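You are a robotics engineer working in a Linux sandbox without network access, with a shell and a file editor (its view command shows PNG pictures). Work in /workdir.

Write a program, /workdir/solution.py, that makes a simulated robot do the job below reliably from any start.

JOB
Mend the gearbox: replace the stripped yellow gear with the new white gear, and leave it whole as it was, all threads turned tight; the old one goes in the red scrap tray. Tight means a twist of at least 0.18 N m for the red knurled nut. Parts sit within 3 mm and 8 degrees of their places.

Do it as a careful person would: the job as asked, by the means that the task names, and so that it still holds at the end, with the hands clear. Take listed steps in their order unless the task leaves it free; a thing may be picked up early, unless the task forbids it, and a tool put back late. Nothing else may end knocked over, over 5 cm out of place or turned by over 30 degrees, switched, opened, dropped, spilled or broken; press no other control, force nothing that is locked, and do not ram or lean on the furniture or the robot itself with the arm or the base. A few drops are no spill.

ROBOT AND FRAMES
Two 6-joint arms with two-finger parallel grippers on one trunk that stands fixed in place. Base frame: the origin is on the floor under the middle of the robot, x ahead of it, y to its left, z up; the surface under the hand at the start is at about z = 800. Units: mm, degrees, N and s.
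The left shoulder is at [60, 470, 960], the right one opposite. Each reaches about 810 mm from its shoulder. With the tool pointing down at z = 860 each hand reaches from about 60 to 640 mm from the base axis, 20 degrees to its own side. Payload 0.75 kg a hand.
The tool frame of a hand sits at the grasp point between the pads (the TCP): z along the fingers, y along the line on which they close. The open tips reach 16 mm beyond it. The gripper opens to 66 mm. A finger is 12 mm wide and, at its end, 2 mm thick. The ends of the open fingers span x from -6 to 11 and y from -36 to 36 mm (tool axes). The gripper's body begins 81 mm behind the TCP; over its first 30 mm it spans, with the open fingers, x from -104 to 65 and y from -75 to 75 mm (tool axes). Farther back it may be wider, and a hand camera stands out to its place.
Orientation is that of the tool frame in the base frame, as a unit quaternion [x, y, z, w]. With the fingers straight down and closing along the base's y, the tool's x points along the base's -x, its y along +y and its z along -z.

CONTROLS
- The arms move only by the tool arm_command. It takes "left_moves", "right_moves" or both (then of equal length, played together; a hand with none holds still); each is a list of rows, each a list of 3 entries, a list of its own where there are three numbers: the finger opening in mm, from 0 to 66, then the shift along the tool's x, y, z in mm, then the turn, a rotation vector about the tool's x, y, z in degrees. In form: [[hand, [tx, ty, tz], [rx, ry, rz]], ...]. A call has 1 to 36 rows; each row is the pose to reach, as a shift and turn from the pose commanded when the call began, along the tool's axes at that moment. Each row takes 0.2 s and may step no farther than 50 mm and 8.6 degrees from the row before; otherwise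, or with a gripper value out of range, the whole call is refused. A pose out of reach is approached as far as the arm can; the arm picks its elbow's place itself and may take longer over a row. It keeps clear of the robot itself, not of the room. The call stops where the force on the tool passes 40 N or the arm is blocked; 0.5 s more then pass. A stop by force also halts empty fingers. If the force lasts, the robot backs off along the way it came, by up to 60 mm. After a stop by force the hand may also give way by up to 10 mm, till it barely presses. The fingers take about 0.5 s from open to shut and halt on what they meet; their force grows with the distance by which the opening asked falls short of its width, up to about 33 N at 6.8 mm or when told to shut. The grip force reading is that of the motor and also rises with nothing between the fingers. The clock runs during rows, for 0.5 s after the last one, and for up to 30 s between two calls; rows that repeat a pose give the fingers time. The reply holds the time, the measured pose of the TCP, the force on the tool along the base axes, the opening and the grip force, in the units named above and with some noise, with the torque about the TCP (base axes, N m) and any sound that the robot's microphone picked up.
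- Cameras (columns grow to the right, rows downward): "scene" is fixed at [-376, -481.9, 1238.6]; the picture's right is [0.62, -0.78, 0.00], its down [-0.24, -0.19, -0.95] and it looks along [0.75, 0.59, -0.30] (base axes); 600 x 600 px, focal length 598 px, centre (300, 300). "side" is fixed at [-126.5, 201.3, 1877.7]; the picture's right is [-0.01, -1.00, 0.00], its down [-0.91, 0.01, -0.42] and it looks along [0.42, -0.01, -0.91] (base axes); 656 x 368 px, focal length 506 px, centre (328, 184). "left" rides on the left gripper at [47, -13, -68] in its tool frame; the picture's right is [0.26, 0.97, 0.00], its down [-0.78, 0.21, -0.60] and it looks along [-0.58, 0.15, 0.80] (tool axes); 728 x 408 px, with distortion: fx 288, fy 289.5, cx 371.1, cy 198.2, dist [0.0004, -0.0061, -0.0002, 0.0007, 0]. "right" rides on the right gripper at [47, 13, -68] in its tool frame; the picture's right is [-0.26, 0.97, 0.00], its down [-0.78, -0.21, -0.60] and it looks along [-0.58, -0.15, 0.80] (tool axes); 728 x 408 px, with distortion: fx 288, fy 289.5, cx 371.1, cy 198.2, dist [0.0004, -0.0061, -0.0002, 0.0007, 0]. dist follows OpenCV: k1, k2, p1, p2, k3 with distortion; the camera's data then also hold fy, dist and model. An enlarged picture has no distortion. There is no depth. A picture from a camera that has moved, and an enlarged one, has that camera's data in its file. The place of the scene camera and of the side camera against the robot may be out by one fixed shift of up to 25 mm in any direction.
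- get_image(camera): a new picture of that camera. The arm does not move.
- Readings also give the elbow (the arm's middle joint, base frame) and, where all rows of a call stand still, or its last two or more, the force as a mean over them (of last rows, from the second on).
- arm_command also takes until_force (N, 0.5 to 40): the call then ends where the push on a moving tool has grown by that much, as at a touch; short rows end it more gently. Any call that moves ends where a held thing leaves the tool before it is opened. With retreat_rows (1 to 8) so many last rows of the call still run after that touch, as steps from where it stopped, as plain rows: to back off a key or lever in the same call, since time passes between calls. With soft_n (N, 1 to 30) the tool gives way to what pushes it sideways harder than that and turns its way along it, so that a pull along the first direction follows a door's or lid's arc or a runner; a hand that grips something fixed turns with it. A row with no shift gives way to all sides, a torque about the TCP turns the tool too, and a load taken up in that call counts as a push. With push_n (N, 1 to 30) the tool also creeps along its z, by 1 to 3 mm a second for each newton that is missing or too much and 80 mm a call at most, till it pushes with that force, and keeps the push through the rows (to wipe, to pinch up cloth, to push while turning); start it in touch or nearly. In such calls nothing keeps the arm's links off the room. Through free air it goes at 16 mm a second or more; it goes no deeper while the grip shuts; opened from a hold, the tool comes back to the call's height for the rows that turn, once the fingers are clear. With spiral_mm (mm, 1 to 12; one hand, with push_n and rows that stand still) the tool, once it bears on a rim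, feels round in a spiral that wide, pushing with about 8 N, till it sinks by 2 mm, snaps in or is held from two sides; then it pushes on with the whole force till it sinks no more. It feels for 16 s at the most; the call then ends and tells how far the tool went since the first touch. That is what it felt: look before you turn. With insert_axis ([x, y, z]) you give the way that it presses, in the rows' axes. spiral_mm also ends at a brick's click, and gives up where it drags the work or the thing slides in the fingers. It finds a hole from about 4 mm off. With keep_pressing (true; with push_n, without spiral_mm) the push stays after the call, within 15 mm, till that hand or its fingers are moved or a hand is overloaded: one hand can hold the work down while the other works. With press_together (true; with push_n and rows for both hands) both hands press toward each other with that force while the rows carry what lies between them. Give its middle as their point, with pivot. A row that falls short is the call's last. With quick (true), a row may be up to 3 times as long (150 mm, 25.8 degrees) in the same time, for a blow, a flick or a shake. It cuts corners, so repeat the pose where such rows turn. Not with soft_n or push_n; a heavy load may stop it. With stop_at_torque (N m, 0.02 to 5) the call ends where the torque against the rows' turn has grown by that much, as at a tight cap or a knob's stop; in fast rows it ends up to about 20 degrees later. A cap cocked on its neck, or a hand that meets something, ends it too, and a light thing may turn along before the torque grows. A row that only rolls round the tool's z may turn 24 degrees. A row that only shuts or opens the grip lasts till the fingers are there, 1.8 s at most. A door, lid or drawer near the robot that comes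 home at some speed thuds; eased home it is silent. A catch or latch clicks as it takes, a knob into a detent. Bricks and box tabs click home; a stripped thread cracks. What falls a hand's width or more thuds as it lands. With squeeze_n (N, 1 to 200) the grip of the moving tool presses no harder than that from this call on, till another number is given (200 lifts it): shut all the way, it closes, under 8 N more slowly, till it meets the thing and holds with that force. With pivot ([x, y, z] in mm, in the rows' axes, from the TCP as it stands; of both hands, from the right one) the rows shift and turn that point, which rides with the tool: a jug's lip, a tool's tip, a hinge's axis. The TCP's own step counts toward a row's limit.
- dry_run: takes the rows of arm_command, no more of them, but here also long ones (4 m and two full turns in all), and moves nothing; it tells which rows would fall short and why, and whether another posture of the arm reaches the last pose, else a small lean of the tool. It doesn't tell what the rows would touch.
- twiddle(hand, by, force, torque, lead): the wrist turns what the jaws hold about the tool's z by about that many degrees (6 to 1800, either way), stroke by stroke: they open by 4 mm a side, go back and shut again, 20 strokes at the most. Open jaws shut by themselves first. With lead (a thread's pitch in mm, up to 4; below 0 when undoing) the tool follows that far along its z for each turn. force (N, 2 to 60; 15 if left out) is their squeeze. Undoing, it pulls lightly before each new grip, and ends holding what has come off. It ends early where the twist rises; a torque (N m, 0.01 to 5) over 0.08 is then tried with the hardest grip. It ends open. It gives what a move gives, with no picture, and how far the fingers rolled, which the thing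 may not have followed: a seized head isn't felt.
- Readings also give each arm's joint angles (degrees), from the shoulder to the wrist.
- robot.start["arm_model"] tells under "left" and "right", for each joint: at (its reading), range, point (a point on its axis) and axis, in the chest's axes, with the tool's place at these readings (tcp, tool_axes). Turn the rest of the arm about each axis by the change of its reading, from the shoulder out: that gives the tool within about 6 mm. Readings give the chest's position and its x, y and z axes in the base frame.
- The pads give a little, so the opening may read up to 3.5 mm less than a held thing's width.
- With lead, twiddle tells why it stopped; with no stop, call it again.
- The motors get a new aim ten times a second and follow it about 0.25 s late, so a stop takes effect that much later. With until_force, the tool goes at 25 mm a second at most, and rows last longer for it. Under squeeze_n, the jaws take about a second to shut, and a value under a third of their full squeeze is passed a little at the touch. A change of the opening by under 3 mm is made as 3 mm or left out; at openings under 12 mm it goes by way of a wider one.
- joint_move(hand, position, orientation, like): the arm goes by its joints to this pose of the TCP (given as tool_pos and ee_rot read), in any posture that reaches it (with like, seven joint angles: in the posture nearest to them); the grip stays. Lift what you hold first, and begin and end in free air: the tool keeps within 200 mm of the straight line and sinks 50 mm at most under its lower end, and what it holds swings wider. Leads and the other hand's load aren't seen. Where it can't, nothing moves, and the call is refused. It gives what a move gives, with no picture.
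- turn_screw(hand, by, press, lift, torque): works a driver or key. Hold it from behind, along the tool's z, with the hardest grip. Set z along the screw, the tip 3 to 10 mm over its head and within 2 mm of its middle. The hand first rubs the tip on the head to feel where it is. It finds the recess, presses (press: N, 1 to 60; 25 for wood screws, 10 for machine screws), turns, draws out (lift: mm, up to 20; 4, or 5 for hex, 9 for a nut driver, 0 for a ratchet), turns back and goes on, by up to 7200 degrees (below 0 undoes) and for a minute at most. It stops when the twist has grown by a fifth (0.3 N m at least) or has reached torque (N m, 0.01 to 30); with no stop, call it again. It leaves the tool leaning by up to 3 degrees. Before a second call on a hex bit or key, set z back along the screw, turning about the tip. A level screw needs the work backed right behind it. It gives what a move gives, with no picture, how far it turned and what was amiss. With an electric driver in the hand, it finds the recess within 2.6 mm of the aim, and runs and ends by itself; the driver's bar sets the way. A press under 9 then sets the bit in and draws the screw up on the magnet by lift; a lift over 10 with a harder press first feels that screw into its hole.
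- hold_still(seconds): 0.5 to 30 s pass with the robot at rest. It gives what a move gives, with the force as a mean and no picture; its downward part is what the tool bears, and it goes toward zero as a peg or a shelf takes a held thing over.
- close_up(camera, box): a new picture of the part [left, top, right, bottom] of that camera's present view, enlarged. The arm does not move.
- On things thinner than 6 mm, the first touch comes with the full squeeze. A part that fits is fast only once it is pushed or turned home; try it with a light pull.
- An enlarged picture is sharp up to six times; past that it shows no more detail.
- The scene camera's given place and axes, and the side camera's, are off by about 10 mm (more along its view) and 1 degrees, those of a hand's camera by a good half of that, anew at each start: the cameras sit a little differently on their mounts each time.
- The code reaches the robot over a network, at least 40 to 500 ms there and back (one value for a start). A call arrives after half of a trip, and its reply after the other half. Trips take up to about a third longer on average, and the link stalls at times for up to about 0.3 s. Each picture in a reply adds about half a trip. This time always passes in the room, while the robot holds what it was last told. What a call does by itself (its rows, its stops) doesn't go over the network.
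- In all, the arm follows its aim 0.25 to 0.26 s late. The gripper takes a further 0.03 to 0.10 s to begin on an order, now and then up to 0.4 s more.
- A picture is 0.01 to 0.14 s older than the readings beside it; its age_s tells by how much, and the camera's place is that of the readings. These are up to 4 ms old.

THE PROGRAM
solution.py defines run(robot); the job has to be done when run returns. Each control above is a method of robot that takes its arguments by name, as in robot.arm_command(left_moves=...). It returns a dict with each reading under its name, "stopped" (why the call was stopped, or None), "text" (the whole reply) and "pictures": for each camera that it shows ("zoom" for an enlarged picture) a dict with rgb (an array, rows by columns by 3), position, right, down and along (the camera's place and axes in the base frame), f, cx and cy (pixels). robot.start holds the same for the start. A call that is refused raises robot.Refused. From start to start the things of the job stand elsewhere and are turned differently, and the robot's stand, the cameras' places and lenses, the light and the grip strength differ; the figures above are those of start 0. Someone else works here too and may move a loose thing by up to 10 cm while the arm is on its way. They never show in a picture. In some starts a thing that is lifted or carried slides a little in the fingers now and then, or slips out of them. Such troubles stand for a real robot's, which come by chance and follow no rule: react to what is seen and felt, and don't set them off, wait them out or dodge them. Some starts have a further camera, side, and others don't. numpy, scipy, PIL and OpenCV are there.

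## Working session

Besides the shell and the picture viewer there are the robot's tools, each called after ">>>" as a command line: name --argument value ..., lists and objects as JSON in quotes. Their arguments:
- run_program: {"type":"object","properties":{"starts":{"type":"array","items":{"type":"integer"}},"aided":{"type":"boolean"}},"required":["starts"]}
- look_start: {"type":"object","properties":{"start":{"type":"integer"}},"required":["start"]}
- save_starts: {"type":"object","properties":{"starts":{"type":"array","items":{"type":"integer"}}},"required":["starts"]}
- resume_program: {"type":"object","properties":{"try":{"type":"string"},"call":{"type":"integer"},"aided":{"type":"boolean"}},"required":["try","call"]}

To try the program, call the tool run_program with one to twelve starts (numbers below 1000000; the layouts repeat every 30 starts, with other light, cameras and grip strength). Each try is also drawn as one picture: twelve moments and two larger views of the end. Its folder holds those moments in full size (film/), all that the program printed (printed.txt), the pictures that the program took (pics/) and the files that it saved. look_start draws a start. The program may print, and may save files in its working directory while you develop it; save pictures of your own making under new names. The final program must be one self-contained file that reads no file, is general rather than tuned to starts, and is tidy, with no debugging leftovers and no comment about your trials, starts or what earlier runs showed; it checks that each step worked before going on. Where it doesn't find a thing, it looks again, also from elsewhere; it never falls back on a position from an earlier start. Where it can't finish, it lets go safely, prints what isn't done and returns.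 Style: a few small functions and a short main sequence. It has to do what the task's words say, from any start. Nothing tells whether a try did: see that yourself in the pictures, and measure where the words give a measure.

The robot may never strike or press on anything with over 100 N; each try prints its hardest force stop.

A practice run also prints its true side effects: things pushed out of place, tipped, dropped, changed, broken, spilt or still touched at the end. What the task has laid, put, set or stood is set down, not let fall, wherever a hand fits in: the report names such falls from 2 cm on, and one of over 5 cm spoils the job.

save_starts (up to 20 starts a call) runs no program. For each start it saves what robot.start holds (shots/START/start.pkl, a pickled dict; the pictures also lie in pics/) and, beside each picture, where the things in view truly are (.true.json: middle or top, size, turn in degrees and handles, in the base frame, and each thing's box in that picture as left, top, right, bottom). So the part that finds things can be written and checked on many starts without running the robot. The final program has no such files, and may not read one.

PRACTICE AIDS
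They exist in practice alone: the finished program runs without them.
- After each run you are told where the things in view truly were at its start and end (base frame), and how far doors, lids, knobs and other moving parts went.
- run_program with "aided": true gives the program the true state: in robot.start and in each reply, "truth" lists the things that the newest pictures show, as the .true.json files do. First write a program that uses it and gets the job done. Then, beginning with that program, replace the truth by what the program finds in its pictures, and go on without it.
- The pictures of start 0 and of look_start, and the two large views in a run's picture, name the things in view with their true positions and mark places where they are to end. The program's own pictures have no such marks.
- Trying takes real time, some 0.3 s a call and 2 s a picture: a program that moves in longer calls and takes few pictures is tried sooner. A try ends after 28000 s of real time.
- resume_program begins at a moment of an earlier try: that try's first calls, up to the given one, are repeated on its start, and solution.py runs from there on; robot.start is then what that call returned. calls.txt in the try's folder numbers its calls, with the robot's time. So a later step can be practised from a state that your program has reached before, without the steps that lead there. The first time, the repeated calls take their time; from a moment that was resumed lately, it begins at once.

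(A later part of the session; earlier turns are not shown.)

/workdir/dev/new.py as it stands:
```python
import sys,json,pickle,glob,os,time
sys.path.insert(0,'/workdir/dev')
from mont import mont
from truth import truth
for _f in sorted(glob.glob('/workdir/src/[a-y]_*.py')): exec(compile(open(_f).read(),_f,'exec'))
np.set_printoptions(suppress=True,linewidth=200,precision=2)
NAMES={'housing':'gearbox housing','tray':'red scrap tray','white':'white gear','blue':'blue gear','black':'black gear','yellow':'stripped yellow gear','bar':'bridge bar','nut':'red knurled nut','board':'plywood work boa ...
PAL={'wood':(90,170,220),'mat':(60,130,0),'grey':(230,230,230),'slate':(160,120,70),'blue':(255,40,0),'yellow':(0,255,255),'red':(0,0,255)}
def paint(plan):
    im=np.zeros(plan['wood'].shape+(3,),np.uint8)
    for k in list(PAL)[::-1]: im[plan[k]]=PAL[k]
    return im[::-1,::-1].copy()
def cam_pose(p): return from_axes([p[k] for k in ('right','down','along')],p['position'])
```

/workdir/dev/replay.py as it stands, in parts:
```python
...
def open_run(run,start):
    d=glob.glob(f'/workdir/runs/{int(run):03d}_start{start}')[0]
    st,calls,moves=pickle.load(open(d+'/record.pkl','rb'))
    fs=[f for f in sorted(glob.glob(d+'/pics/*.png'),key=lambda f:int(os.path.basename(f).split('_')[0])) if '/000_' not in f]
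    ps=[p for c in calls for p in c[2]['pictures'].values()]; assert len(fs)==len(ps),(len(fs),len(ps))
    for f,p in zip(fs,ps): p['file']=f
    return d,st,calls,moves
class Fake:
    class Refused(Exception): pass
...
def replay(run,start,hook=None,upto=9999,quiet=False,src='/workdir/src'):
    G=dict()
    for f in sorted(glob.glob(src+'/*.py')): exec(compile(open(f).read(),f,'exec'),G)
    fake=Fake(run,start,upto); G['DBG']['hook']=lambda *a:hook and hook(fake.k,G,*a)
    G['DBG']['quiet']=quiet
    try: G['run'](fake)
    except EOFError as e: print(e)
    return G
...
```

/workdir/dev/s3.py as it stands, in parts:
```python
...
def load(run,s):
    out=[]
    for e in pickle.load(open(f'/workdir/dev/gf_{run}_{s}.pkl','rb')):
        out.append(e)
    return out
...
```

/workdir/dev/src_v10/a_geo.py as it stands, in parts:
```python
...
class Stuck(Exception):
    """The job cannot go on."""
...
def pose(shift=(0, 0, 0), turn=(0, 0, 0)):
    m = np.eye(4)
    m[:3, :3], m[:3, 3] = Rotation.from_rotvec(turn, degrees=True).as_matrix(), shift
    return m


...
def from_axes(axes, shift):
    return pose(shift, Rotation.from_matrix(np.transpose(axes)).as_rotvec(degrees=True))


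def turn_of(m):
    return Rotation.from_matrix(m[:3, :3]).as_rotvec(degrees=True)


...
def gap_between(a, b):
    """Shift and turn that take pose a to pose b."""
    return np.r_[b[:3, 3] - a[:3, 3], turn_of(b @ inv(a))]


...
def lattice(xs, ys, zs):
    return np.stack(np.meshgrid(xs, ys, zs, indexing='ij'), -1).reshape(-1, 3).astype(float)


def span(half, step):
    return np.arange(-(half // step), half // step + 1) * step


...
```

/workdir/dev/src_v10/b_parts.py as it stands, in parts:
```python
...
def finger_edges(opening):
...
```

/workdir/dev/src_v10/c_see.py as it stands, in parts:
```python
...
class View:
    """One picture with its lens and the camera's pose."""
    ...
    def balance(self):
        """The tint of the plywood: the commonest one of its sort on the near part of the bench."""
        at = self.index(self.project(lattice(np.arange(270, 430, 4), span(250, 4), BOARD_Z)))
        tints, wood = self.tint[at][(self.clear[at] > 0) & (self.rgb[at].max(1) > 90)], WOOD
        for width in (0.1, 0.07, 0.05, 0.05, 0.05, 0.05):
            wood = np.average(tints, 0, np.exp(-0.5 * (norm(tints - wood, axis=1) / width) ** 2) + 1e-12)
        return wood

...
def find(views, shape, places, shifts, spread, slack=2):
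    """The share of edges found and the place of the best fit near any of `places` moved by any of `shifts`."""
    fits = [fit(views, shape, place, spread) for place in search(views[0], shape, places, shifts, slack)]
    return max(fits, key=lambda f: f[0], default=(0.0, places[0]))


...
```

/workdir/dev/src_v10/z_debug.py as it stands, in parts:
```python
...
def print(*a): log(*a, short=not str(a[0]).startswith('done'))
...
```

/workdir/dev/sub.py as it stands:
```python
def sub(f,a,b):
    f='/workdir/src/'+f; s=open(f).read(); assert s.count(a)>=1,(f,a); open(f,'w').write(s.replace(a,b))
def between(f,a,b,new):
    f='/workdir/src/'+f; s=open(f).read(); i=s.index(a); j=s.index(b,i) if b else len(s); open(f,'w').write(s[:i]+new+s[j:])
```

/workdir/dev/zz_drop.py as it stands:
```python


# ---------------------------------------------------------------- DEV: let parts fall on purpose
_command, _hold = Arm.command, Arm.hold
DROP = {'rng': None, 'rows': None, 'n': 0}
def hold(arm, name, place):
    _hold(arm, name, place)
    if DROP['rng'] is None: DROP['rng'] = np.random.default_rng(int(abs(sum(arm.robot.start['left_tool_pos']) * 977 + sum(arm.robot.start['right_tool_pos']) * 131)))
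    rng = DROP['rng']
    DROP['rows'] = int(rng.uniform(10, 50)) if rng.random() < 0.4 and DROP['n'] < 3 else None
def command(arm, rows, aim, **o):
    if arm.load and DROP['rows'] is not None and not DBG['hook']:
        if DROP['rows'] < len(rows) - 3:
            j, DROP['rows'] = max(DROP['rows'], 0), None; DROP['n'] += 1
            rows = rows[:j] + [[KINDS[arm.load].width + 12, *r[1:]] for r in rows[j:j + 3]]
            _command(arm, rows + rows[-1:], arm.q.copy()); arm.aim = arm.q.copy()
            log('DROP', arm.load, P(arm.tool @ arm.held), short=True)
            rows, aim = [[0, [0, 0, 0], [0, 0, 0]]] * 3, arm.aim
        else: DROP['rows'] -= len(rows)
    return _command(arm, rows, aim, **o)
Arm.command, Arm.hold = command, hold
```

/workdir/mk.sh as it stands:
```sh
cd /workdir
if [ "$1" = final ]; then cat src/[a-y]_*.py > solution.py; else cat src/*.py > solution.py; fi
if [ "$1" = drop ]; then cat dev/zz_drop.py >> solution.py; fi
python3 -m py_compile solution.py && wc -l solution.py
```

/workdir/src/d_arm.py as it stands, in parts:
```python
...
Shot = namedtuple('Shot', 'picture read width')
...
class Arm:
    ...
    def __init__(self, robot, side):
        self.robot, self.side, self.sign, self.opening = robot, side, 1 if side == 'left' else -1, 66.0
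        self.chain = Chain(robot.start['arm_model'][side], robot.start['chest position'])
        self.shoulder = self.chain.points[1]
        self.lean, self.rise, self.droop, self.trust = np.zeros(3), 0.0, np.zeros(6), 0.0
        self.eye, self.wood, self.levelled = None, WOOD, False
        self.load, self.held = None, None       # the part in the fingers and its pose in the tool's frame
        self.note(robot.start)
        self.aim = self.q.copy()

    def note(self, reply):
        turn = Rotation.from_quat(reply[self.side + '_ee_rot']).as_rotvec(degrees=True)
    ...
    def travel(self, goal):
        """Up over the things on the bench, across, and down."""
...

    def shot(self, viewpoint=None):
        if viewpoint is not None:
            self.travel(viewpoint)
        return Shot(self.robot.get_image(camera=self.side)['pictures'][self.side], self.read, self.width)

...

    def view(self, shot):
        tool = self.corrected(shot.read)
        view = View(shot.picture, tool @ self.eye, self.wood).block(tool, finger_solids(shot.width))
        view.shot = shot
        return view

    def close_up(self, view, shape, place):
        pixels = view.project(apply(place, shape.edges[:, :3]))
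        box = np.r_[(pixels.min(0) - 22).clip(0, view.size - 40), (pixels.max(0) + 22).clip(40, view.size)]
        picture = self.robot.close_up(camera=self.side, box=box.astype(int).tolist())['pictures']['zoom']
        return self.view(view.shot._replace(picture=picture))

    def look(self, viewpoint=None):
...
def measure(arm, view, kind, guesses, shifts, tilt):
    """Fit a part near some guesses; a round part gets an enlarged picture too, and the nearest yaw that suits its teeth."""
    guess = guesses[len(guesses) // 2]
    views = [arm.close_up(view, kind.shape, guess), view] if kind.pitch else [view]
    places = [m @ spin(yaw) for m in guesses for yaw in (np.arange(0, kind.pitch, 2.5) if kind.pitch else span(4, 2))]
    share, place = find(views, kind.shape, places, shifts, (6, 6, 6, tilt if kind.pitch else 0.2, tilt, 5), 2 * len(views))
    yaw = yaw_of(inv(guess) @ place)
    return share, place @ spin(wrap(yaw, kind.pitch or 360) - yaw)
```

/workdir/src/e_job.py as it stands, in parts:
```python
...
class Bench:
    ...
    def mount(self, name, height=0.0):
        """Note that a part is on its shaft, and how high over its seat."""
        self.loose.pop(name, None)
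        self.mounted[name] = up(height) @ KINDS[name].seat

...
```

```bash
cd /workdir; export OMP_NUM_THREADS=1; ls runs/028_start124/pics | head -12; cat runs/028_start124/pics/000_left.json | head -c 600; cat > dev/w7.py <<'E'
from replay import *
def rd(r,side): return pose(r[side+'_tool_pos'],Rotation.from_quat(r[side+'_ee_rot']).as_rotvec(degrees=True))
for run,start in ((25,52),(24,0),(28,124),(28,121),(27,92),(27,103),(25,31)):
    d,s0,calls,moves=open_run(run,start); last=s0; M={'left':[],'right':[]}
    for k,c in enumerate(calls):
        if c[0]=='arm_command': last=c[2]
        else:
            side=c[1]['camera']; p=list(c[2]['pictures'].values())[0]
            M[side].append(inv(rd(last,side))@cam_pose(p))
    for side,m in M.items():
        m0=inv(rd(s0,side))@cam_pose(json.load(open(d+'/pics/000_%s.json'%side)))
        g=np.array([gap_between(m0,x) for x in m]); print(start,side,len(m),np.median(g,0),g.std(0))
print(s0['left_ee_rot'],s0['left_tool_pos'], p['right'].tolist(),p['position'].tolist())
E
python3 dev/w7.py
```

```text
000_left.json
000_left.png
000_right.json
000_right.png
000_scene.json
000_scene.png
000_side.json
000_side.png
007_left.json
007_left.png
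009_left.json
009_left.png
{"position": [304.4, 22.3, 1100.6], "right": [-0.2508, 0.968, 0.0135], "down": [0.7815, 0.1943, 0.5928], "along": [0.5711, 0.1593, -0.8053], "f": 288.0, "cx": 371.1, "cy": 198.2, "fy": 289.5, "dist": [0.0004, -0.0061, -0.0002, 0.0007, 0], "model": "radial", "age_s": 0.087}52 left 13 [ 0.04  0.31 -0.11  0.02 -0.03  0.03] [0.53 0.36 0.17 0.05 0.09 0.04]
52 right 88 [-0.41  0.19 -0.22  0.11  0.05  0.02] [0.29 0.23 0.16 0.07 0.11 0.05]
0 left 13 [-0.12  0.05 -0.32  0.02 -0.07  0.05] [0.52 0.29 0.11 0.06 0.07 0.04]
0 right 88 [-0.13 -0.3   0.21  0.02 -0.14 -0.02] [0.36 0.24 0.18 0.12 0.1  0.05]
124 left 5 [ 0.13  0.16 -0.19 -0.02  0.13  0.03] [0.29 0.22 0.09 0.05 0.04 0.05]
124 right 95 [-0.67 -0.17  0.19  0.07 -0.11  0.01] [0.28 0.28 0.27 0.13 0.09 0.05]
121 left 90 [-0.18  0.36 -0.06  0.12  0.1   0.03] [0.36 0.34 0.25 0.05 0.06 0.05]
121 right 12 [-0.52  0.08 -0.07  0.05  0.05  0.11] [0.34 0.15 0.17 0.06 0.1  0.05]
92 left 87 [ 0.1   0.25 -0.15 -0.04 -0.07  0.1 ] [0.28 0.3  0.22 0.1  0.09 0.04]
92 right 140 [-0.03 -0.06 -0.03 -0.03 -0.01  0.04] [0.48 0.35 0.7  0.06 0.07 0.05]
103 left 95 [-0.22  0.62  0.26 -0.    0.06 -0.  ] [0.34 0.29 0.16 0.05 0.06 0.05]
103 right 14 [-0.17  0.04 -0.04  0.02  0.03  0.1 ] [0.21 0.25 0.13 0.06 0.11 0.04]
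31 left 88 [-0.65 -0.46 -0.02 -0.05 -0.    0.08] [0.48 0.33 0.19 0.06 0.06 0.04]
31 right 13 [-0.4  -0.19  0.09 -0.04 -0.03 -0.08] [0.31 0.14 0.12 0.05 0.03 0.03]
[0.002, 1.0, 0.008, -0.006] [305.5, 180.1, 1097.3] [0.513, 0.8583, -0.0136] [357.5, 74.5, 1006.8]
```

```bash
cd /workdir; export OMP_NUM_THREADS=1; cat > /tmp/e1.py <<'E'
import sys; sys.path.insert(0,'dev')
from sub import *
sub('d_arm.py','''        self.aim = self.q.copy()

    def note''','''        self.aim, self.mount = self.q.copy(), inv(self.read) @ camera_pose(robot.start['pictures'][side])

    def note''')
between('d_arm.py','''    def shot(self, viewpoint=None):''','''    def view(self, shot):''','''    def shot(self, viewpoint=None, box=None):
        """A picture, or an enlarged part of it; the camera's pose in it is the newest reading of the tool's."""
        if viewpoint is not None:
            self.travel(viewpoint)
        if box:
            picture = self.robot.close_up(camera=self.side, box=box)['pictures']['zoom']
        else:
            picture = self.robot.get_image(camera=self.side)['pictures'][self.side]
        self.read = camera_pose(picture) @ inv(self.mount)
        return Shot(picture, self.read, self.width)

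    def calibrate(self, shots):
        """Find where the camera truly sits, from the fingers in its pictures, and how it shows the plywood."""
        views = [View(shot.picture, self.mount) for shot in shots]
        shifts = lattice(span(16, 1.4), span(16, 1.4), span(28, 2)) @ self.mount[:3, :3].T
        share, fingers = find(views, finger_edges(self.width), [np.eye(4)], shifts, (8, 8, 8, 1, 1, 1), 3)
        if share < 0.7:
            raise Stuck(f'the {self.side} camera does not show its fingers')
        self.eye = inv(fingers) @ self.mount
        self.wood = self.view(shots[0]).balance()

''')
sub('d_arm.py','''        picture = self.robot.close_up(camera=self.side, box=box.astype(int).tolist())['pictures']['zoom']
        return self.view(view.shot._replace(picture=picture))
''','''        return self.view(self.shot(box=box.astype(int).tolist()))
''')
sub('d_arm.py','''    views = [arm.close_up(view, kind.shape, guess), view] if kind.pitch else [view]
''','''    view, roll, slack = (arm.close_up(view, kind.shape, guess), tilt, 4) if kind.pitch else (view, 0.2, 2)
''')
sub('d_arm.py','''find(views, kind.shape, places, shifts, (6, 6, 6, tilt if kind.pitch else 0.2, tilt, 5), 2 * len(views))''','''find([view], kind.shape, places, shifts, (6, 6, 6, roll, tilt, 5), slack)''')
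sub('a_geo.py','''def turn_of(m):''','''def camera_pose(picture):
    return from_axes([picture[k] for k in ('right', 'down', 'along')], picture['position'])


def turn_of(m):''')
s=open('dev/replay.py').read()
s=s.replace("    for f,p in zip(fs,ps): p['file']=f\n","    for f,p in zip(fs,ps): p['file']=f\n    st['pictures']={c:json.load(open(d+'/pics/000_%s.json'%c)) for c in ('left','right')}\n")
open('dev/replay.py','w').write(s)
E
python3 /tmp/e1.py; (python3 dev/replay.py 28 124 > /tmp/a1.txt 2>&1 & python3 dev/replay.py 27 92 > /tmp/a2.txt 2>&1; wait); grep "find -> \(white\|blue\|nut\)" /tmp/a1.txt | cut -c1-100 | paste - <(grep "find -> \(white\|blue\|nut\)" runs/028_start124/log.txt | cut -c16-100) | head -30;  tail -3 /tmp/a1.txt; grep -A8 "take white" /tmp/a2.txt | head -12
```

```text
 32   find -> nut 0.93 (463.1 -140.0 890.5 y-89.2 t0.3) d[ 0.2 -0.1  0.5]	ut 0.94 (462.9 -140.8 890.4 y-89.4 t0.3) d[ 0.  -0.1  0.4]
 38   find -> nut 0.98 (462.2 -140.6 890.3 y-74.4 t0.6) d[-0.7 -0.7  0.3]	ut 0.96 (463.0 -140.1 890.3 y-89.6 t0.3) d[0.2 0.6 0.3]
 45   find -> nut 0.98 (462.3 -140.7 890.5 y-95.1 t0.6) d[ 0.1 -0.1  0.4]	ut 0.96 (463.0 -140.0 890.3 y-95.3 t0.4) d[-0.   0.1  0.2]
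 51   find -> nut 0.96 (462.2 -140.8 891.3 y-82.6 t0.6) d[-0.1 -0.1  0.4]	ut 0.96 (463.4 -140.0 891.2 y-82.7 t0.2) d[ 0.4 -0.   0.3]
 57   find -> nut 0.94 (462.3 -140.6 891.9 y-83.7 t0.6) d[0.1 0.3 0.2]	ut 0.95 (463.0 -140.0 891.8 y-83.8 t0.3) d[-0.4 -0.   0.1]
 63   find -> nut 0.94 (462.3 -140.6 892.8 y-85.1 t0.6) d[ 0.  -0.1  0.4]	ut 0.95 (463.2 -140.2 892.8 y-85.2 t0.3) d[ 0.2 -0.2  0.4]
	ut 0.95 (463.5 -140.2 893.6 y-86.2 t0.3) d[0.3 0.  0.3]
	ut 0.94 (463.4 -140.0 894.1 y-86.6 t0.3) d[-0.1  0.2  0.1]
	ut 0.95 (463.3 -140.0 895.2 y-87.3 t0.3) d[-0.1  0.   0.4]
	ut 0.95 (463.2 -139.8 895.8 y-87.4 t0.3) d[-0.1  0.2  0.2]
	nut 0.97 (465.5 -138.9 904.2 y-88.5 t0.5) d[0.4 0.3 0.3]
	ut 0.98 (350.9 -68.3 913.7 y-101.5 t0.7) d[ 0.  -0.1  0. ]
	ut 0.93 (352.5 -65.9 809.1 y-101.7 t0.2) d[0.5 0.1 0.2]
	lue 0.87 (462.9 -170.5 861.2 y-76.3 t0.0) d[ 0.3  0.  -0.8]
	lue 0.91 (361.8 7.5 921.1 y-117.9 t0.5) d[ 0.4  0.2 -0.3]
	lue 0.88 (360.3 5.9 809.5 y-116.5 t0.2) d[ 0.3 -0.1  0.6]
	hite 0.77 (463.4 -140.5 852.6 y-46.2 t0.2) d[-0.3 -0.  -0.4]
	hite 0.83 (451.2 -353.6 923.8 y-119.0 t0.7) d[ 0.6  0.4 -0.4]
	hite 0.80 (449.3 -353.3 811.5 y-117.5 t0.9) d[ 1.3  0.7 -1.6]
	hite 0.96 (429.5 26.8 807.2 y0.6 t0.6) d[-0.5 -1.2 -1.8]
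	hite 0.92 (430.6 26.1 808.1 y29.6 t0.5) d[0.6 0.1 1. ]
	hite 0.90 (463.3 -139.8 921.7 y73.3 t0.5) d[0.1 0.2 0.4]
	hite 0.80 (465.5 -140.6 852.3 y-75.4 t0.3) d[ 0.1 -0.4 -0.7]
	lue 0.89 (363.2 5.9 807.9 y-115.3 t1.1) d[-0.8 -0.1 -1.6]
	lue 0.91 (361.2 6.7 806.6 y-106.3 t1.2) d[ 1.2  0.7 -1.2]
	lue 0.88 (463.3 -169.0 920.7 y-96.8 t1.3) d[ 0.2 -0.5  0.4]
	lue 0.86 (462.9 -169.7 861.1 y-75.5 t0.3) d[ 0.   0.2 -0.9]
	ut 0.93 (351.4 -65.7 809.8 y-116.0 t0.2) d[-0.6  0.3  0.6]
	ut 0.94 (352.7 -65.7 809.0 y-101.6 t0.1) d[ 0.7  0.3 -0.8]
	ut 0.98 (460.6 -140.1 918.3 y149.4 t0.7) d[0.2 0.1 0.1]
 63   find -> nut 0.94 (462.3 -140.6 892.8 y-85.1 t0.6) d[ 0.  -0.1  0.4]
 68  calls 68 pictures 22 real 50 s cpu 50
diverged at 68
```

```bash
cd /workdir; rm -rf dev/src_v11; cp -r src dev/src_v11; sh mk.sh
```

```text
1374 solution.py
```

>>> run_program --starts '[166,138,141,143,144,145,146,148,149,150,165,170]'

```text
start 166: the program ran to its end; ended at 905 s after 362 calls; force stops 0; side effects: none; picture: runs/029_start166/film.png
truly, at the start (base frame, mm): gearbox housing middle [391.0, -62.0, 854.0], turned -118.0 degrees; black gear middle [406.0, -35.0, 853.0], turned -118.0 degrees; white gear middle [343.0, 182.0, 818.0], turned 104.0 degrees; blue gear middle [377.0, -88.0, 871.0], turned -118.0 degrees; bridge bar middle [391.0, -62.0, 886.0], turned -118.0 degrees; red knurled nut middle [391.0, -62.0, 898.0], turned -118.0 degrees; stripped yellow gear middle [391.0, -62.0, 862.0], turned -118.0 degrees; scrap top [405.0, -240.0, 813.0], turned -90.0 degrees; plywood work board middle [385.0, 0.0, 804.0], turned -90.0 degrees; red scrap tray middle [405.0, -240.0, 820.0], turned -90.0 degrees; blue motor shaft middle [640.0, 114.0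, 835.0], turned to 0.0 degrees (shut 0.0, open 360.0); blue turntable motor middle [657.0, 127.0, 817.0], turned 38.0 degrees; super glue tube middle [599.0, -298.0, 805.0], turned 118.0 degrees; super glue tube cap middle [626.0, -284.0, 806.0], turned 118.0 degrees; big cardboard offcut middle [595.0, 319.0, 802.0], turned -88.0 degrees; black cross connector middle [628.0, -162.0, 810.0], turned -74.0 degrees
truly, at the end (base frame, mm): gearbox housing middle [392.0, -62.0, 854.0], turned -119.0 degrees; black gear middle [407.0, -35.0, 853.0], turned -119.0 degrees; white gear middle [392.0, -62.0, 862.0], turned -59.0 degrees; blue gear middle [378.0, -87.0, 871.0], turned -79.0 degrees; bridge bar middle [392.0, -61.0, 886.0], turned -119.0 degrees; red knurled nut middle [392.0, -62.0, 898.0], turned -164.0 degrees; stripped yellow gear middle [409.0, -238.0, 822.0], turned -137.0 degrees; scrap top [405.0, -240.0, 813.0], turned -90.0 degrees; gearbox leaflet middle [387.0, 550.0, 933.0], turned -89.0 degrees; red scrap tray middle [405.0, -240.0, 820.0], turned -90.0 degrees
truly, parts that move: blue motor shaft turns from 0 (shut) to 360 (open) degrees: 0 at the start, 0 to 0 on the way, 0 at the end
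362  calls 362 pictures 100 real 1386 s cpu 116

start 138: the program ran to its end; ended at 1027 s after 391 calls; force stops 0; side effects: none; picture: runs/029_start138/film.png
truly, at the start (base frame, mm): gearbox housing middle [358.0, 38.0, 854.0], turned -84.0 degrees; black gear middle [354.0, 68.0, 853.0], turned -84.0 degrees; white gear middle [317.0, 235.0, 818.0], turned 147.0 degrees; blue gear middle [361.0, 9.0, 871.0], turned -84.0 degrees; bridge bar middle [358.0, 38.0, 886.0], turned -84.0 degrees; red knurled nut middle [358.0, 38.0, 898.0], turned -84.0 degrees; stripped yellow gear middle [358.0, 38.0, 862.0], turned -84.0 degrees; scrap top [409.0, -179.0, 813.0], turned -91.0 degrees; red scrap tray middle [409.0, -179.0, 820.0], turned -91.0 degrees; plywood work board middle [391.0, 61.0, 804.0], turned -91.0 degrees; black cross connector middle [628.0, -112.0, 810.0], turned -74.0 degrees; super glue tube middle [599.0, -248.0, 805.0], turned 118.0 degrees; blue motor shaft middle [640.0, 164.0, 835.0], turned to 0.0 degrees (shut 0.0, open 360.0); super glue tube cap middle [626.0, -234.0, 806.0], turned 118.0 degrees; blue turntable motor middle [657.0, 178.0, 817.0], turned 38.0 degrees; big cardboard offcut middle [595.0, 369.0, 802.0], turned -88.0 degrees
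truly, at the end (base frame, mm): gearbox housing middle [358.0, 37.0, 854.0], turned -84.0 degrees; black gear middle [356.0, 67.0, 853.0], turned -84.0 degrees; white gear middle [359.0, 37.0, 862.0], turned -114.0 degrees; blue gear middle [362.0, 8.0, 871.0], turned -83.0 degrees; bridge bar middle [359.0, 37.0, 886.0], turned -84.0 degrees; red knurled nut middle [358.0, 37.0, 898.0], turned -145.0 degrees; stripped yellow gear middle [406.0, -176.0, 822.0], turned -134.0 degrees; scrap top [410.0, -180.0, 813.0], turned -91.0 degrees; gearbox leaflet middle [378.0, 605.0, 933.0], turned -87.0 degrees; red scrap tray middle [410.0, -180.0, 820.0], turned -91.0 degrees
truly, parts that move: blue motor shaft turns from 0 (shut) to 360 (open) degrees: 0 at the start, 0 to 0 on the way, 0 at the end; right turn button turns from 0 (shut) to 90 (open) degrees: -0 at the start, -0 to -0 on the way, -0 at the end
192   MISSING None [('slip_on', 1093), ('check_housing', 982)]
236   MISSING None [('slip_on', 1093), ('check_housing', 982)]
258   MISSING bar [('take', 1024), ('reach_round', 1014)]
278   MISSING None [('slip_on', 1093), ('check_housing', 982)]
391  calls 391 pictures 110 real 1605 s cpu 145

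start 141: the program ran to its end; ended at 808 s after 345 calls; force stops 0; side effects: none; picture: runs/029_start141/film.png
truly, at the start (base frame, mm): gearbox housing middle [357.0, -149.0, 854.0], turned -75.0 degrees; black gear middle [349.0, -120.0, 853.0], turned -75.0 degrees; white gear middle [331.0, 35.0, 818.0], turned 46.0 degrees; blue gear middle [365.0, -178.0, 871.0], turned -75.0 degrees; bridge bar middle [357.0, -149.0, 886.0], turned -75.0 degrees; red knurled nut middle [357.0, -149.0, 898.0], turned -75.0 degrees; stripped yellow gear middle [357.0, -149.0, 862.0], turned -75.0 degrees; scrap top [353.0, -329.0, 813.0], turned -90.0 degrees; plywood work board middle [335.0, -89.0, 804.0], turned -90.0 degrees; red scrap tray middle [353.0, -329.0, 820.0], turned -90.0 degrees; blue motor shaft middle [590.0, 64.0, 835.0], turned to 0.0 degrees (shut 0.0, open 360.0); blue turntable motor middle [607.0, 78.0, 817.0], turned 38.0 degrees; black cross connector middle [578.0, -212.0, 810.0], turned -74.0 degrees; cardboard disc middle [649.0, -49.0, 804.0], turned -90.0 degrees; big cardboard offcut middle [545.0, 269.0, 802.0], turned -88.0 degrees; super glue tube middle [549.0, -348.0, 805.0], turned 118.0 degrees
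truly, at the end (base frame, mm): gearbox housing middle [359.0, -147.0, 854.0], turned -75.0 degrees; black gear middle [351.0, -118.0, 853.0], turned -75.0 degrees; white gear middle [359.0, -148.0, 862.0], turned 136.0 degrees; blue gear middle [367.0, -176.0, 871.0], turned -75.0 degrees; bridge bar middle [359.0, -146.0, 886.0], turned -75.0 degrees; red knurled nut middle [359.0, -147.0, 898.0], turned -133.0 degrees; stripped yellow gear middle [355.0, -328.0, 822.0], turned -106.0 degrees; scrap top [353.0, -328.0, 813.0], turned -90.0 degrees; gearbox leaflet middle [319.0, 494.0, 933.0], turned -91.0 degrees; red scrap tray middle [353.0, -328.0, 820.0], turned -90.0 degrees; big cardboard offcut middle [545.0, 269.0, 802.0], turned -88.0 degrees; plywood work board middle [336.0, -87.0, 804.0], turned -90.0 degrees; super glue tube middle [549.0, -348.0, 805.0], turned 118.0 degrees
truly, parts that move: blue motor shaft turns from 0 (shut) to 360 (open) degrees: 0 at the start, 0 to 0 on the way, 0 at the end
345  calls 345 pictures 100 real 1349 s cpu 121

start 143: the program ran to its end; ended at 870 s after 352 calls; force stops 0; side effects: none; picture: runs/029_start143/film.png
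truly, at the start (base frame, mm): gearbox housing middle [342.0, 62.0, 854.0], turned -96.0 degrees; black gear middle [345.0, 92.0, 853.0], turned -96.0 degrees; white gear middle [249.0, 270.0, 818.0], turned 1.0 degrees; blue gear middle [339.0, 33.0, 871.0], turned -96.0 degrees; bridge bar middle [342.0, 62.0, 886.0], turned -96.0 degrees; red knurled nut middle [342.0, 62.0, 898.0], turned -96.0 degrees; stripped yellow gear middle [342.0, 62.0, 862.0], turned -96.0 degrees; scrap top [345.0, -157.0, 813.0], turned -89.0 degrees; red scrap tray middle [345.0, -157.0, 820.0], turned -89.0 degrees; plywood work board middle [321.0, 83.0, 804.0], turned -89.0 degrees; blue motor shaft middle [590.0, 214.0, 835.0], turned to 0.0 degrees (shut 0.0, open 360.0); blue turntable motor middle [607.0, 227.0, 817.0], turned 38.0 degrees; big cardboard offcut middle [545.0, 419.0, 802.0], turned -88.0 degrees; super glue tube middle [549.0, -198.0, 805.0], turned 118.0 degrees; black cross connector middle [578.0, -62.0, 810.0], turned -74.0 degrees; super glue tube cap middle [576.0, -184.0, 806.0], turned 118.0 degrees
truly, at the end (base frame, mm): gearbox housing middle [338.0, 63.0, 854.0], turned -99.0 degrees; black gear middle [342.0, 92.0, 853.0], turned -99.0 degrees; white gear middle [338.0, 63.0, 862.0], turned 171.0 degrees; blue gear middle [333.0, 33.0, 871.0], turned -99.0 degrees; bridge bar middle [338.0, 63.0, 886.0], turned -99.0 degrees; red knurled nut middle [338.0, 63.0, 898.0], turned 111.0 degrees; stripped yellow gear middle [359.0, -165.0, 822.0], turned -165.0 degrees; scrap top [345.0, -157.0, 813.0], turned -89.0 degrees; gearbox leaflet middle [322.0, 613.0, 933.0], turned -88.0 degrees; red scrap tray middle [345.0, -157.0, 820.0], turned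 -89.0 degrees; big cardboard offcut middle [545.0, 419.0, 802.0], turned -88.0 degrees; small cardboard offcut middle [541.0, -459.0, 802.0], turned 1.0 degrees; plywood work board middle [321.0, 83.0, 804.0], turned -89.0 degrees
truly, parts that move: blue motor shaft turns from 0 (shut) to 360 (open) degrees: 0 at the start, 0 to 0 on the way, 0 at the end; right turn button turns from 0 (shut) to 90 (open) degrees: -0 at the start, -0 to -0 on the way, -0 at the end
352  calls 352 pictures 100 real 1440 s cpu 133

start 144: the program ran to its end; ended at 1228 s after 451 calls; force stops 0; side effects: none; picture: runs/029_start144/film.png
truly, at the start (base frame, mm): gearbox housing middle [390.0, -92.0, 854.0], turned -90.0 degrees; black gear middle [390.0, -62.0, 853.0], turned -90.0 degrees; white gear middle [416.0, 199.0, 818.0], turned -178.0 degrees; blue gear middle [390.0, -122.0, 871.0], turned -90.0 degrees; bridge bar middle [390.0, -92.0, 886.0], turned -90.0 degrees; red knurled nut middle [390.0, -92.0, 898.0], turned -90.0 degrees; stripped yellow gear middle [390.0, -92.0, 862.0], turned -90.0 degrees; scrap top [442.0, -245.0, 813.0], turned -91.0 degrees; red scrap tray middle [442.0, -245.0, 820.0], turned -91.0 degrees; plywood work board middle [428.0, -4.0, 804.0], turned -91.0 degrees; super glue tube middle [649.0, -248.0, 805.0], turned 118.0 degrees; super glue tube cap middle [676.0, -234.0, 806.0], turned 118.0 degrees; black cross connector middle [678.0, -112.0, 810.0], turned -74.0 degrees; pencil middle [675.0, -375.0, 804.0], turned -76.0 degrees
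truly, at the end (base frame, mm): gearbox housing middle [386.0, -93.0, 854.0], turned -88.0 degrees; black gear middle [386.0, -63.0, 853.0], turned -88.0 degrees; white gear middle [386.0, -93.0, 862.0], turned -178.0 degrees; blue gear middle [387.0, -123.0, 871.0], turned -148.0 degrees; bridge bar middle [387.0, -93.0, 886.0], turned -88.0 degrees; red knurled nut middle [386.0, -93.0, 898.0], turned -75.0 degrees; stripped yellow gear middle [445.0, -241.0, 822.0], turned -136.0 degrees; scrap top [442.0, -244.0, 813.0], turned -91.0 degrees; gearbox leaflet middle [433.0, 601.0, 933.0], turned -90.0 degrees; red scrap tray middle [442.0, -244.0, 820.0], turned -91.0 degrees
truly, parts that move: blue motor shaft turns from 0 (shut) to 360 (open) degrees: 0 at the start, 0 to 0 on the way, 0 at the end
190   MISSING white [('take', 1024), ('reach_round', 1014)]
205   MISSING white [('take', 1024), ('reach_round', 1014)]
220   MISSING white [('take', 1024), ('reach_round', 1014)]
235   MISSING white [('take', 1024), ('reach_round', 1014)]
286   MISSING None [('take', 1024), ('reach_round', 1016)]
324   STOPPED stopped in row 8 (right hand): the held thing left the tool; the commanded pose is now the measu
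324   MISSING bar [('send', 562), ('command', 555)]
451  calls 451 pictures 137 real 1728 s cpu 205

start 145: the program ran to its end; ended at 1001 s after 385 calls; force stops 0; side effects: none; picture: runs/029_start145/film.png
truly, at the start (base frame, mm): gearbox housing middle [367.0, -1.0, 854.0], turned -108.0 degrees; black gear middle [377.0, 27.0, 853.0], turned -108.0 degrees; white gear middle [380.0, 232.0, 818.0], turned -86.0 degrees; blue gear middle [358.0, -30.0, 871.0], turned -108.0 degrees; bridge bar middle [367.0, -1.0, 886.0], turned -108.0 degrees; red knurled nut middle [367.0, -1.0, 898.0], turned -108.0 degrees; stripped yellow gear middle [367.0, -1.0, 862.0], turned -108.0 degrees; scrap top [411.0, -230.0, 813.0], turned -88.0 degrees; red scrap tray middle [411.0, -230.0, 820.0], turned -88.0 degrees; plywood work board middle [384.0, 9.0, 804.0], turned -88.0 degrees; black cross connector middle [628.0, -162.0, 810.0], turned -74.0 degrees; super glue tube middle [599.0, -298.0, 805.0], turned 118.0 degrees; super glue tube cap middle [626.0, -284.0, 806.0], turned 118.0 degrees; blue motor shaft middle [640.0, 114.0, 835.0], turned to 0.0 degrees (shut 0.0, open 360.0); big cardboard offcut middle [595.0, 319.0, 802.0], turned -88.0 degrees; gearbox leaflet middle [392.0, 545.0, 933.0], turned -89.0 degrees
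truly, at the end (base frame, mm): gearbox housing middle [368.0, -3.0, 854.0], turned -109.0 degrees; black gear middle [378.0, 26.0, 853.0], turned -109.0 degrees; white gear middle [368.0, -3.0, 862.0], turned 72.0 degrees; blue gear middle [358.0, -31.0, 871.0], turned -118.0 degrees; bridge bar middle [368.0, -2.0, 886.0], turned -109.0 degrees; red knurled nut middle [368.0, -3.0, 898.0], turned -157.0 degrees; stripped yellow gear middle [410.0, -225.0, 822.0], turned -137.0 degrees; scrap top [411.0, -230.0, 813.0], turned -88.0 degrees; gearbox leaflet middle [392.0, 545.0, 933.0], turned -89.0 degrees; red scrap tray middle [411.0, -230.0, 820.0], turned -88.0 degrees
truly, parts that move: blue motor shaft turns from 0 (shut) to 360 (open) degrees: 0 at the start, 0 to 0 on the way, 0 at the end
385  calls 385 pictures 100 real 1545 s cpu 131

start 146: the program ran to its end; ended at 989 s after 393 calls; force stops 0; side effects: none; picture: runs/029_start146/film.png
truly, at the start (base frame, mm): gearbox housing middle [361.0, 52.0, 854.0], turned -88.0 degrees; black gear middle [359.0, 82.0, 853.0], turned -88.0 degrees; white gear middle [347.0, 204.0, 818.0], turned -152.0 degrees; blue gear middle [362.0, 22.0, 871.0], turned -88.0 degrees; bridge bar middle [361.0, 52.0, 886.0], turned -88.0 degrees; red knurled nut middle [361.0, 52.0, 898.0], turned -88.0 degrees; stripped yellow gear middle [361.0, 52.0, 862.0], turned -88.0 degrees; scrap top [348.0, -194.0, 813.0], turned -89.0 degrees; red scrap tray middle [348.0, -194.0, 820.0], turned -89.0 degrees; plywood work board middle [324.0, 46.0, 804.0], turned -89.0 degrees; super glue tube middle [549.0, -248.0, 805.0], turned 118.0 degrees; black cross connector middle [578.0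, -112.0, 810.0], turned -74.0 degrees; super glue tube cap middle [576.0, -234.0, 806.0], turned 118.0 degrees; blue motor shaft middle [590.0, 164.0, 835.0], turned to 0.0 degrees (shut 0.0, open 360.0); pencil middle [575.0, -375.0, 804.0], turned -76.0 degrees; blue turntable motor middle [607.0, 178.0, 817.0], turned 38.0 degrees
truly, at the end (base frame, mm): gearbox housing middle [362.0, 50.0, 854.0], turned -88.0 degrees; black gear middle [361.0, 80.0, 853.0], turned -88.0 degrees; white gear middle [362.0, 50.0, 862.0], turned -28.0 degrees; blue gear middle [363.0, 20.0, 871.0], turned -58.0 degrees; bridge bar middle [362.0, 50.0, 886.0], turned -88.0 degrees; red knurled nut middle [362.0, 50.0, 898.0], turned -107.0 degrees; stripped yellow gear middle [356.0, -198.0, 822.0], turned -164.0 degrees; scrap top [348.0, -194.0, 813.0], turned -89.0 degrees; gearbox leaflet middle [332.0, 581.0, 933.0], turned -92.0 degrees; red scrap tray middle [348.0, -194.0, 820.0], turned -89.0 degrees; big cardboard offcut middle [545.0, 369.0, 802.0], turned -88.0 degrees; small cardboard offcut middle [542.0, -509.0, 802.0], turned 1.0 degrees
truly, parts that move: blue motor shaft turns from 0 (shut) to 360 (open) degrees: 0 at the start, 0 to 0 on the way, 0 at the end
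393  calls 393 pictures 100 real 1576 s cpu 132

start 148: the program ran to its end; ended at 995 s after 353 calls; force stops 0; side effects: none; picture: runs/029_start148/film.png
truly, at the start (base frame, mm): gearbox housing middle [315.0, 12.0, 854.0], turned -72.0 degrees; black gear middle [306.0, 40.0, 853.0], turned -72.0 degrees; white gear middle [254.0, 151.0, 818.0], turned -121.0 degrees; blue gear middle [325.0, -17.0, 871.0], turned -72.0 degrees; bridge bar middle [315.0, 12.0, 886.0], turned -72.0 degrees; red knurled nut middle [315.0, 12.0, 898.0], turned -72.0 degrees; stripped yellow gear middle [315.0, 12.0, 862.0], turned -72.0 degrees; scrap top [356.0, -156.0, 813.0], turned -89.0 degrees; red scrap tray middle [356.0, -156.0, 820.0], turned -89.0 degrees; plywood work board middle [330.0, 83.0, 804.0], turned -89.0 degrees; super glue tube middle [549.0, -198.0, 805.0], turned 118.0 degrees; super glue tube cap middle [576.0, -184.0, 806.0], turned 118.0 degrees; black cross connector middle [578.0, -62.0, 810.0], turned -74.0 degrees; blue motor shaft middle [590.0, 214.0, 835.0], turned to 0.0 degrees (shut 0.0, open 360.0); blue turntable motor middle [607.0, 228.0, 817.0], turned 38.0 degrees; pencil middle [575.0, -325.0, 804.0], turned -76.0 degrees
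truly, at the end (base frame, mm): gearbox housing middle [316.0, 11.0, 854.0], turned -72.0 degrees; black gear middle [308.0, 40.0, 853.0], turned -72.0 degrees; white gear middle [317.0, 11.0, 862.0], turned -102.0 degrees; blue gear middle [326.0, -17.0, 871.0], turned -72.0 degrees; bridge bar middle [317.0, 11.0, 886.0], turned -72.0 degrees; red knurled nut middle [316.0, 11.0, 898.0], turned -131.0 degrees; stripped yellow gear middle [360.0, -156.0, 822.0], turned -134.0 degrees; scrap top [356.0, -156.0, 813.0], turned -89.0 degrees; gearbox leaflet middle [342.0, 637.0, 933.0], turned -92.0 degrees; red scrap tray middle [356.0, -156.0, 820.0], turned -89.0 degrees; small cardboard offcut middle [542.0, -459.0, 802.0], turned 1.0 degrees; big cardboard offcut middle [545.0, 419.0, 802.0], turned -88.0 degrees; plywood work board middle [331.0, 82.0, 804.0], turned -89.0 degrees
truly, parts that move: blue motor shaft turns from 0 (shut) to 360 (open) degrees: 0 at the start, 0 to 0 on the way, 0 at the end
353  calls 353 pictures 100 real 1495 s cpu 128

start 149: the program ran to its end; ended at 1037 s after 434 calls; force stops 0; side effects: none; picture: runs/029_start149/film.png
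truly, at the start (base frame, mm): gearbox housing middle [317.0, -34.0, 854.0], turned -92.0 degrees; black gear middle [319.0, -4.0, 853.0], turned -92.0 degrees; white gear middle [423.0, 11.0, 818.0], turned -90.0 degrees; blue gear middle [316.0, -64.0, 871.0], turned -92.0 degrees; bridge bar middle [317.0, -34.0, 886.0], turned -92.0 degrees; red knurled nut middle [317.0, -34.0, 898.0], turned -92.0 degrees; stripped yellow gear middle [317.0, -34.0, 862.0], turned -92.0 degrees; scrap top [358.0, -206.0, 813.0], turned -90.0 degrees; plywood work board middle [338.0, 34.0, 804.0], turned -90.0 degrees; red scrap tray middle [358.0, -206.0, 820.0], turned -90.0 degrees; blue motor shaft middle [590.0, 164.0, 835.0], turned to 0.0 degrees (shut 0.0, open 360.0); blue turntable motor middle [607.0, 177.0, 817.0], turned 38.0 degrees; black cross connector middle [578.0, -112.0, 810.0], turned -74.0 degrees; cardboard disc middle [649.0, 51.0, 804.0], turned -90.0 degrees; super glue tube middle [549.0, -248.0, 805.0], turned 118.0 degrees; super glue tube cap middle [576.0, -234.0, 806.0], turned 118.0 degrees
truly, at the end (base frame, mm): gearbox housing middle [319.0, -32.0, 854.0], turned -93.0 degrees; black gear middle [321.0, -2.0, 853.0], turned -93.0 degrees; white gear middle [319.0, -31.0, 862.0], turned -122.0 degrees; blue gear middle [318.0, -61.0, 871.0], turned -103.0 degrees; bridge bar middle [319.0, -32.0, 886.0], turned -93.0 degrees; red knurled nut middle [319.0, -32.0, 898.0], turned -151.0 degrees; stripped yellow gear middle [366.0, -208.0, 822.0], turned 135.0 degrees; scrap top [356.0, -207.0, 813.0], turned -90.0 degrees; gearbox leaflet middle [340.0, 592.0, 933.0], turned -87.0 degrees; red scrap tray middle [356.0, -207.0, 820.0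], turned -90.0 degrees; big cardboard offcut middle [545.0, 369.0, 802.0], turned -88.0 degrees; small cardboard offcut middle [541.0, -509.0, 802.0], turned 1.0 degrees
truly, parts that move: blue motor shaft turns from 0 (shut) to 360 (open) degrees: 0 at the start, 0 to 0 on the way, 0 at the end; glue stick in the gun slides from 0 (shut) to 72 (open) mm: 0 at the start, 0 to 0 on the way, 0 at the end
125   STOPPED stopped in row 7 (left hand): the held thing left the tool; the commanded pose is now the measur
125   MISSING bar [('send', 562), ('command', 555)]
215   MISSING None [('slip_on', 1093), ('check_housing', 982)]
276   MISSING None [('slip_on', 1102)]
318   MISSING None [('slip_on', 1093), ('check_housing', 982)]
349   MISSING None [('slip_on', 1093), ('check_housing', 982)]
434  calls 434 pictures 120 real 1632 s cpu 166

start 150: the program ran to its end; ended at 882 s after 373 calls; force stops 0; side effects: none; picture: runs/029_start150/film.png
truly, at the start (base frame, mm): gearbox housing middle [392.0, -71.0, 854.0], turned -102.0 degrees; black gear middle [398.0, -41.0, 853.0], turned -102.0 degrees; white gear middle [316.0, 196.0, 818.0], turned 83.0 degrees; blue gear middle [386.0, -100.0, 871.0], turned -102.0 degrees; bridge bar middle [392.0, -71.0, 886.0], turned -102.0 degrees; red knurled nut middle [392.0, -71.0, 898.0], turned -102.0 degrees; stripped yellow gear middle [392.0, -71.0, 862.0], turned -102.0 degrees; scrap top [390.0, -239.0, 813.0], turned -90.0 degrees; plywood work board middle [372.0, 1.0, 804.0], turned -90.0 degrees; red scrap tray middle [390.0, -239.0, 820.0], turned -90.0 degrees; blue motor shaft middle [640.0, 114.0, 835.0], turned to 0.0 degrees (shut 0.0, open 360.0); super glue tube middle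 [599.0, -298.0, 805.0], turned 118.0 degrees; super glue tube cap middle [626.0, -284.0, 806.0], turned 118.0 degrees; blue turntable motor middle [657.0, 127.0, 817.0], turned 38.0 degrees; black cross connector middle [628.0, -162.0, 810.0], turned -74.0 degrees; pencil middle [625.0, -425.0, 804.0], turned -76.0 degrees
truly, at the end (base frame, mm): gearbox housing middle [392.0, -71.0, 854.0], turned -102.0 degrees; black gear middle [398.0, -42.0, 853.0], turned -102.0 degrees; white gear middle [392.0, -71.0, 862.0], turned 168.0 degrees; blue gear middle [385.0, -101.0, 871.0], turned -72.0 degrees; bridge bar middle [391.0, -71.0, 886.0], turned -102.0 degrees; red knurled nut middle [392.0, -71.0, 898.0], turned -119.0 degrees; stripped yellow gear middle [400.0, -247.0, 822.0], turned 133.0 degrees; scrap top [388.0, -242.0, 813.0], turned -91.0 degrees; gearbox leaflet middle [371.0, 542.0, 933.0], turned -88.0 degrees; red scrap tray middle [388.0, -242.0, 820.0], turned -91.0 degrees
truly, parts that move: blue motor shaft turns from 0 (shut) to 360 (open) degrees: 0 at the start, 0 to 0 on the way, 0 at the end; glue stick in the gun slides from 0 (shut) to 72 (open) mm: 0 at the start, 0 to 0 on the way, 0 at the end
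240   STOPPED stopped in row 6 (right hand): the held thing left the tool; the commanded pose is now the measu
240   MISSING bar [('send', 562), ('command', 555)]
373  calls 373 pictures 104 real 1352 s cpu 135

start 165: the program ran to its end; ended at 954 s after 344 calls; force stops 0; side effects: none; picture: runs/029_start165/film.png
truly, at the start (base frame, mm): gearbox housing middle [336.0, 135.0, 854.0], turned -94.0 degrees; black gear middle [338.0, 165.0, 853.0], turned -94.0 degrees; white gear middle [434.0, 131.0, 818.0], turned 151.0 degrees; blue gear middle [334.0, 105.0, 871.0], turned -94.0 degrees; bridge bar middle [336.0, 135.0, 886.0], turned -94.0 degrees; red knurled nut middle [336.0, 135.0, 898.0], turned -94.0 degrees; stripped yellow gear middle [336.0, 135.0, 862.0], turned -94.0 degrees; scrap top [362.0, -100.0, 813.0], turned -90.0 degrees; red scrap tray middle [362.0, -100.0, 820.0], turned -90.0 degrees; plywood work board middle [342.0, 140.0, 804.0], turned -90.0 degrees; super glue tube middle [549.0, -148.0, 805.0], turned 118.0 degrees; super glue tube cap middle [576.0, -134.0, 806.0], turned 118.0 degrees; black cross connector middle [578.0, -12.0, 810.0], turned -74.0 degrees; blue motor shaft middle [590.0, 264.0, 835.0], turned to 0.0 degrees (shut 0.0, open 360.0); blue turntable motor middle [607.0, 278.0, 817.0], turned 38.0 degrees; pencil middle [575.0, -275.0, 804.0], turned -76.0 degrees
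truly, at the end (base frame, mm): gearbox housing middle [331.0, 135.0, 854.0], turned -97.0 degrees; black gear middle [334.0, 164.0, 853.0], turned -97.0 degrees; white gear middle [331.0, 134.0, 862.0], turned -127.0 degrees; blue gear middle [327.0, 105.0, 871.0], turned -97.0 degrees; bridge bar middle [331.0, 135.0, 886.0], turned -97.0 degrees; red knurled nut middle [331.0, 135.0, 898.0], turned 112.0 degrees; stripped yellow gear middle [366.0, -97.0, 822.0], turned 102.0 degrees; scrap top [363.0, -100.0, 813.0], turned -90.0 degrees; gearbox leaflet middle [329.0, 693.0, 933.0], turned -86.0 degrees; plywood work board middle [342.0, 140.0, 804.0], turned -90.0 degrees; small cardboard offcut middle [542.0, -409.0, 802.0], turned 1.0 degrees; red scrap tray middle [363.0, -100.0, 820.0], turned -90.0 degrees; big cardboard offcut middle [545.0, 469.0, 802.0], turned -88.0 degrees
truly, parts that move: blue motor shaft turns from 0 (shut) to 360 (open) degrees: 0 at the start, 0 to 0 on the way, 0 at the end; right turn button turns from 0 (shut) to 90 (open) degrees: -0 at the start, -0 to -0 on the way, -0 at the end
344  calls 344 pictures 100 real 1473 s cpu 121

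start 170: the program ran to its end; ended at 1010 s after 502 calls; force stops 0; side effects: none; picture: runs/029_start170/film.png
truly, at the start (base frame, mm): gearbox housing middle [391.0, 4.0, 854.0], turned -95.0 degrees; black gear middle [394.0, 33.0, 853.0], turned -95.0 degrees; white gear middle [415.0, 146.0, 818.0], turned -98.0 degrees; blue gear middle [389.0, -26.0, 871.0], turned -95.0 degrees; bridge bar middle [391.0, 4.0, 886.0], turned -95.0 degrees; red knurled nut middle [391.0, 4.0, 898.0], turned -95.0 degrees; stripped yellow gear middle [391.0, 4.0, 862.0], turned -95.0 degrees; scrap top [404.0, -190.0, 813.0], turned -89.0 degrees; red scrap tray middle [404.0, -190.0, 820.0], turned -89.0 degrees; plywood work board middle [380.0, 49.0, 804.0], turned -89.0 degrees; super glue tube middle [599.0, -248.0, 805.0], turned 118.0 degrees; black cross connector middle [628.0, -112.0, 810.0], turned -74.0 degrees; super glue tube cap middle [626.0, -234.0, 806.0], turned 118.0 degrees; pencil middle [625.0, -375.0, 804.0], turned -76.0 degrees
truly, at the end (base frame, mm): gearbox housing middle [391.0, 3.0, 854.0], turned -95.0 degrees; black gear middle [394.0, 33.0, 853.0], turned -95.0 degrees; white gear middle [391.0, 3.0, 862.0], turned -124.0 degrees; blue gear middle [389.0, -26.0, 871.0], turned -104.0 degrees; bridge bar middle [391.0, 4.0, 886.0], turned -94.0 degrees; red knurled nut middle [449.0, 14.0, 822.0], turned 9.0 degrees; stripped yellow gear middle [406.0, -189.0, 822.0], turned -133.0 degrees; scrap top [404.0, -190.0, 813.0], turned -89.0 degrees; gearbox leaflet middle [390.0, 602.0, 933.0], turned -88.0 degrees; red scrap tray middle [404.0, -190.0, 820.0], turned -89.0 degrees
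truly, parts that move: blue motor shaft turns from 0 (shut) to 360 (open) degrees: 0 at the start, 0 to 0 on the way, 0 at the end
141   STOPPED stopped in row 11 (right hand): the held thing left the tool; the commanded pose is now the meas
141   MISSING blue [('send', 562), ('command', 555)]
306   MISSING nut [('slip_on', 1108), ('check_mounted', 1001)]
500  stopped: the nut cannot be found. Not done: put the nut on; tighten the nut
502  calls 502 pictures 200 real 1422 s cpu 177
```

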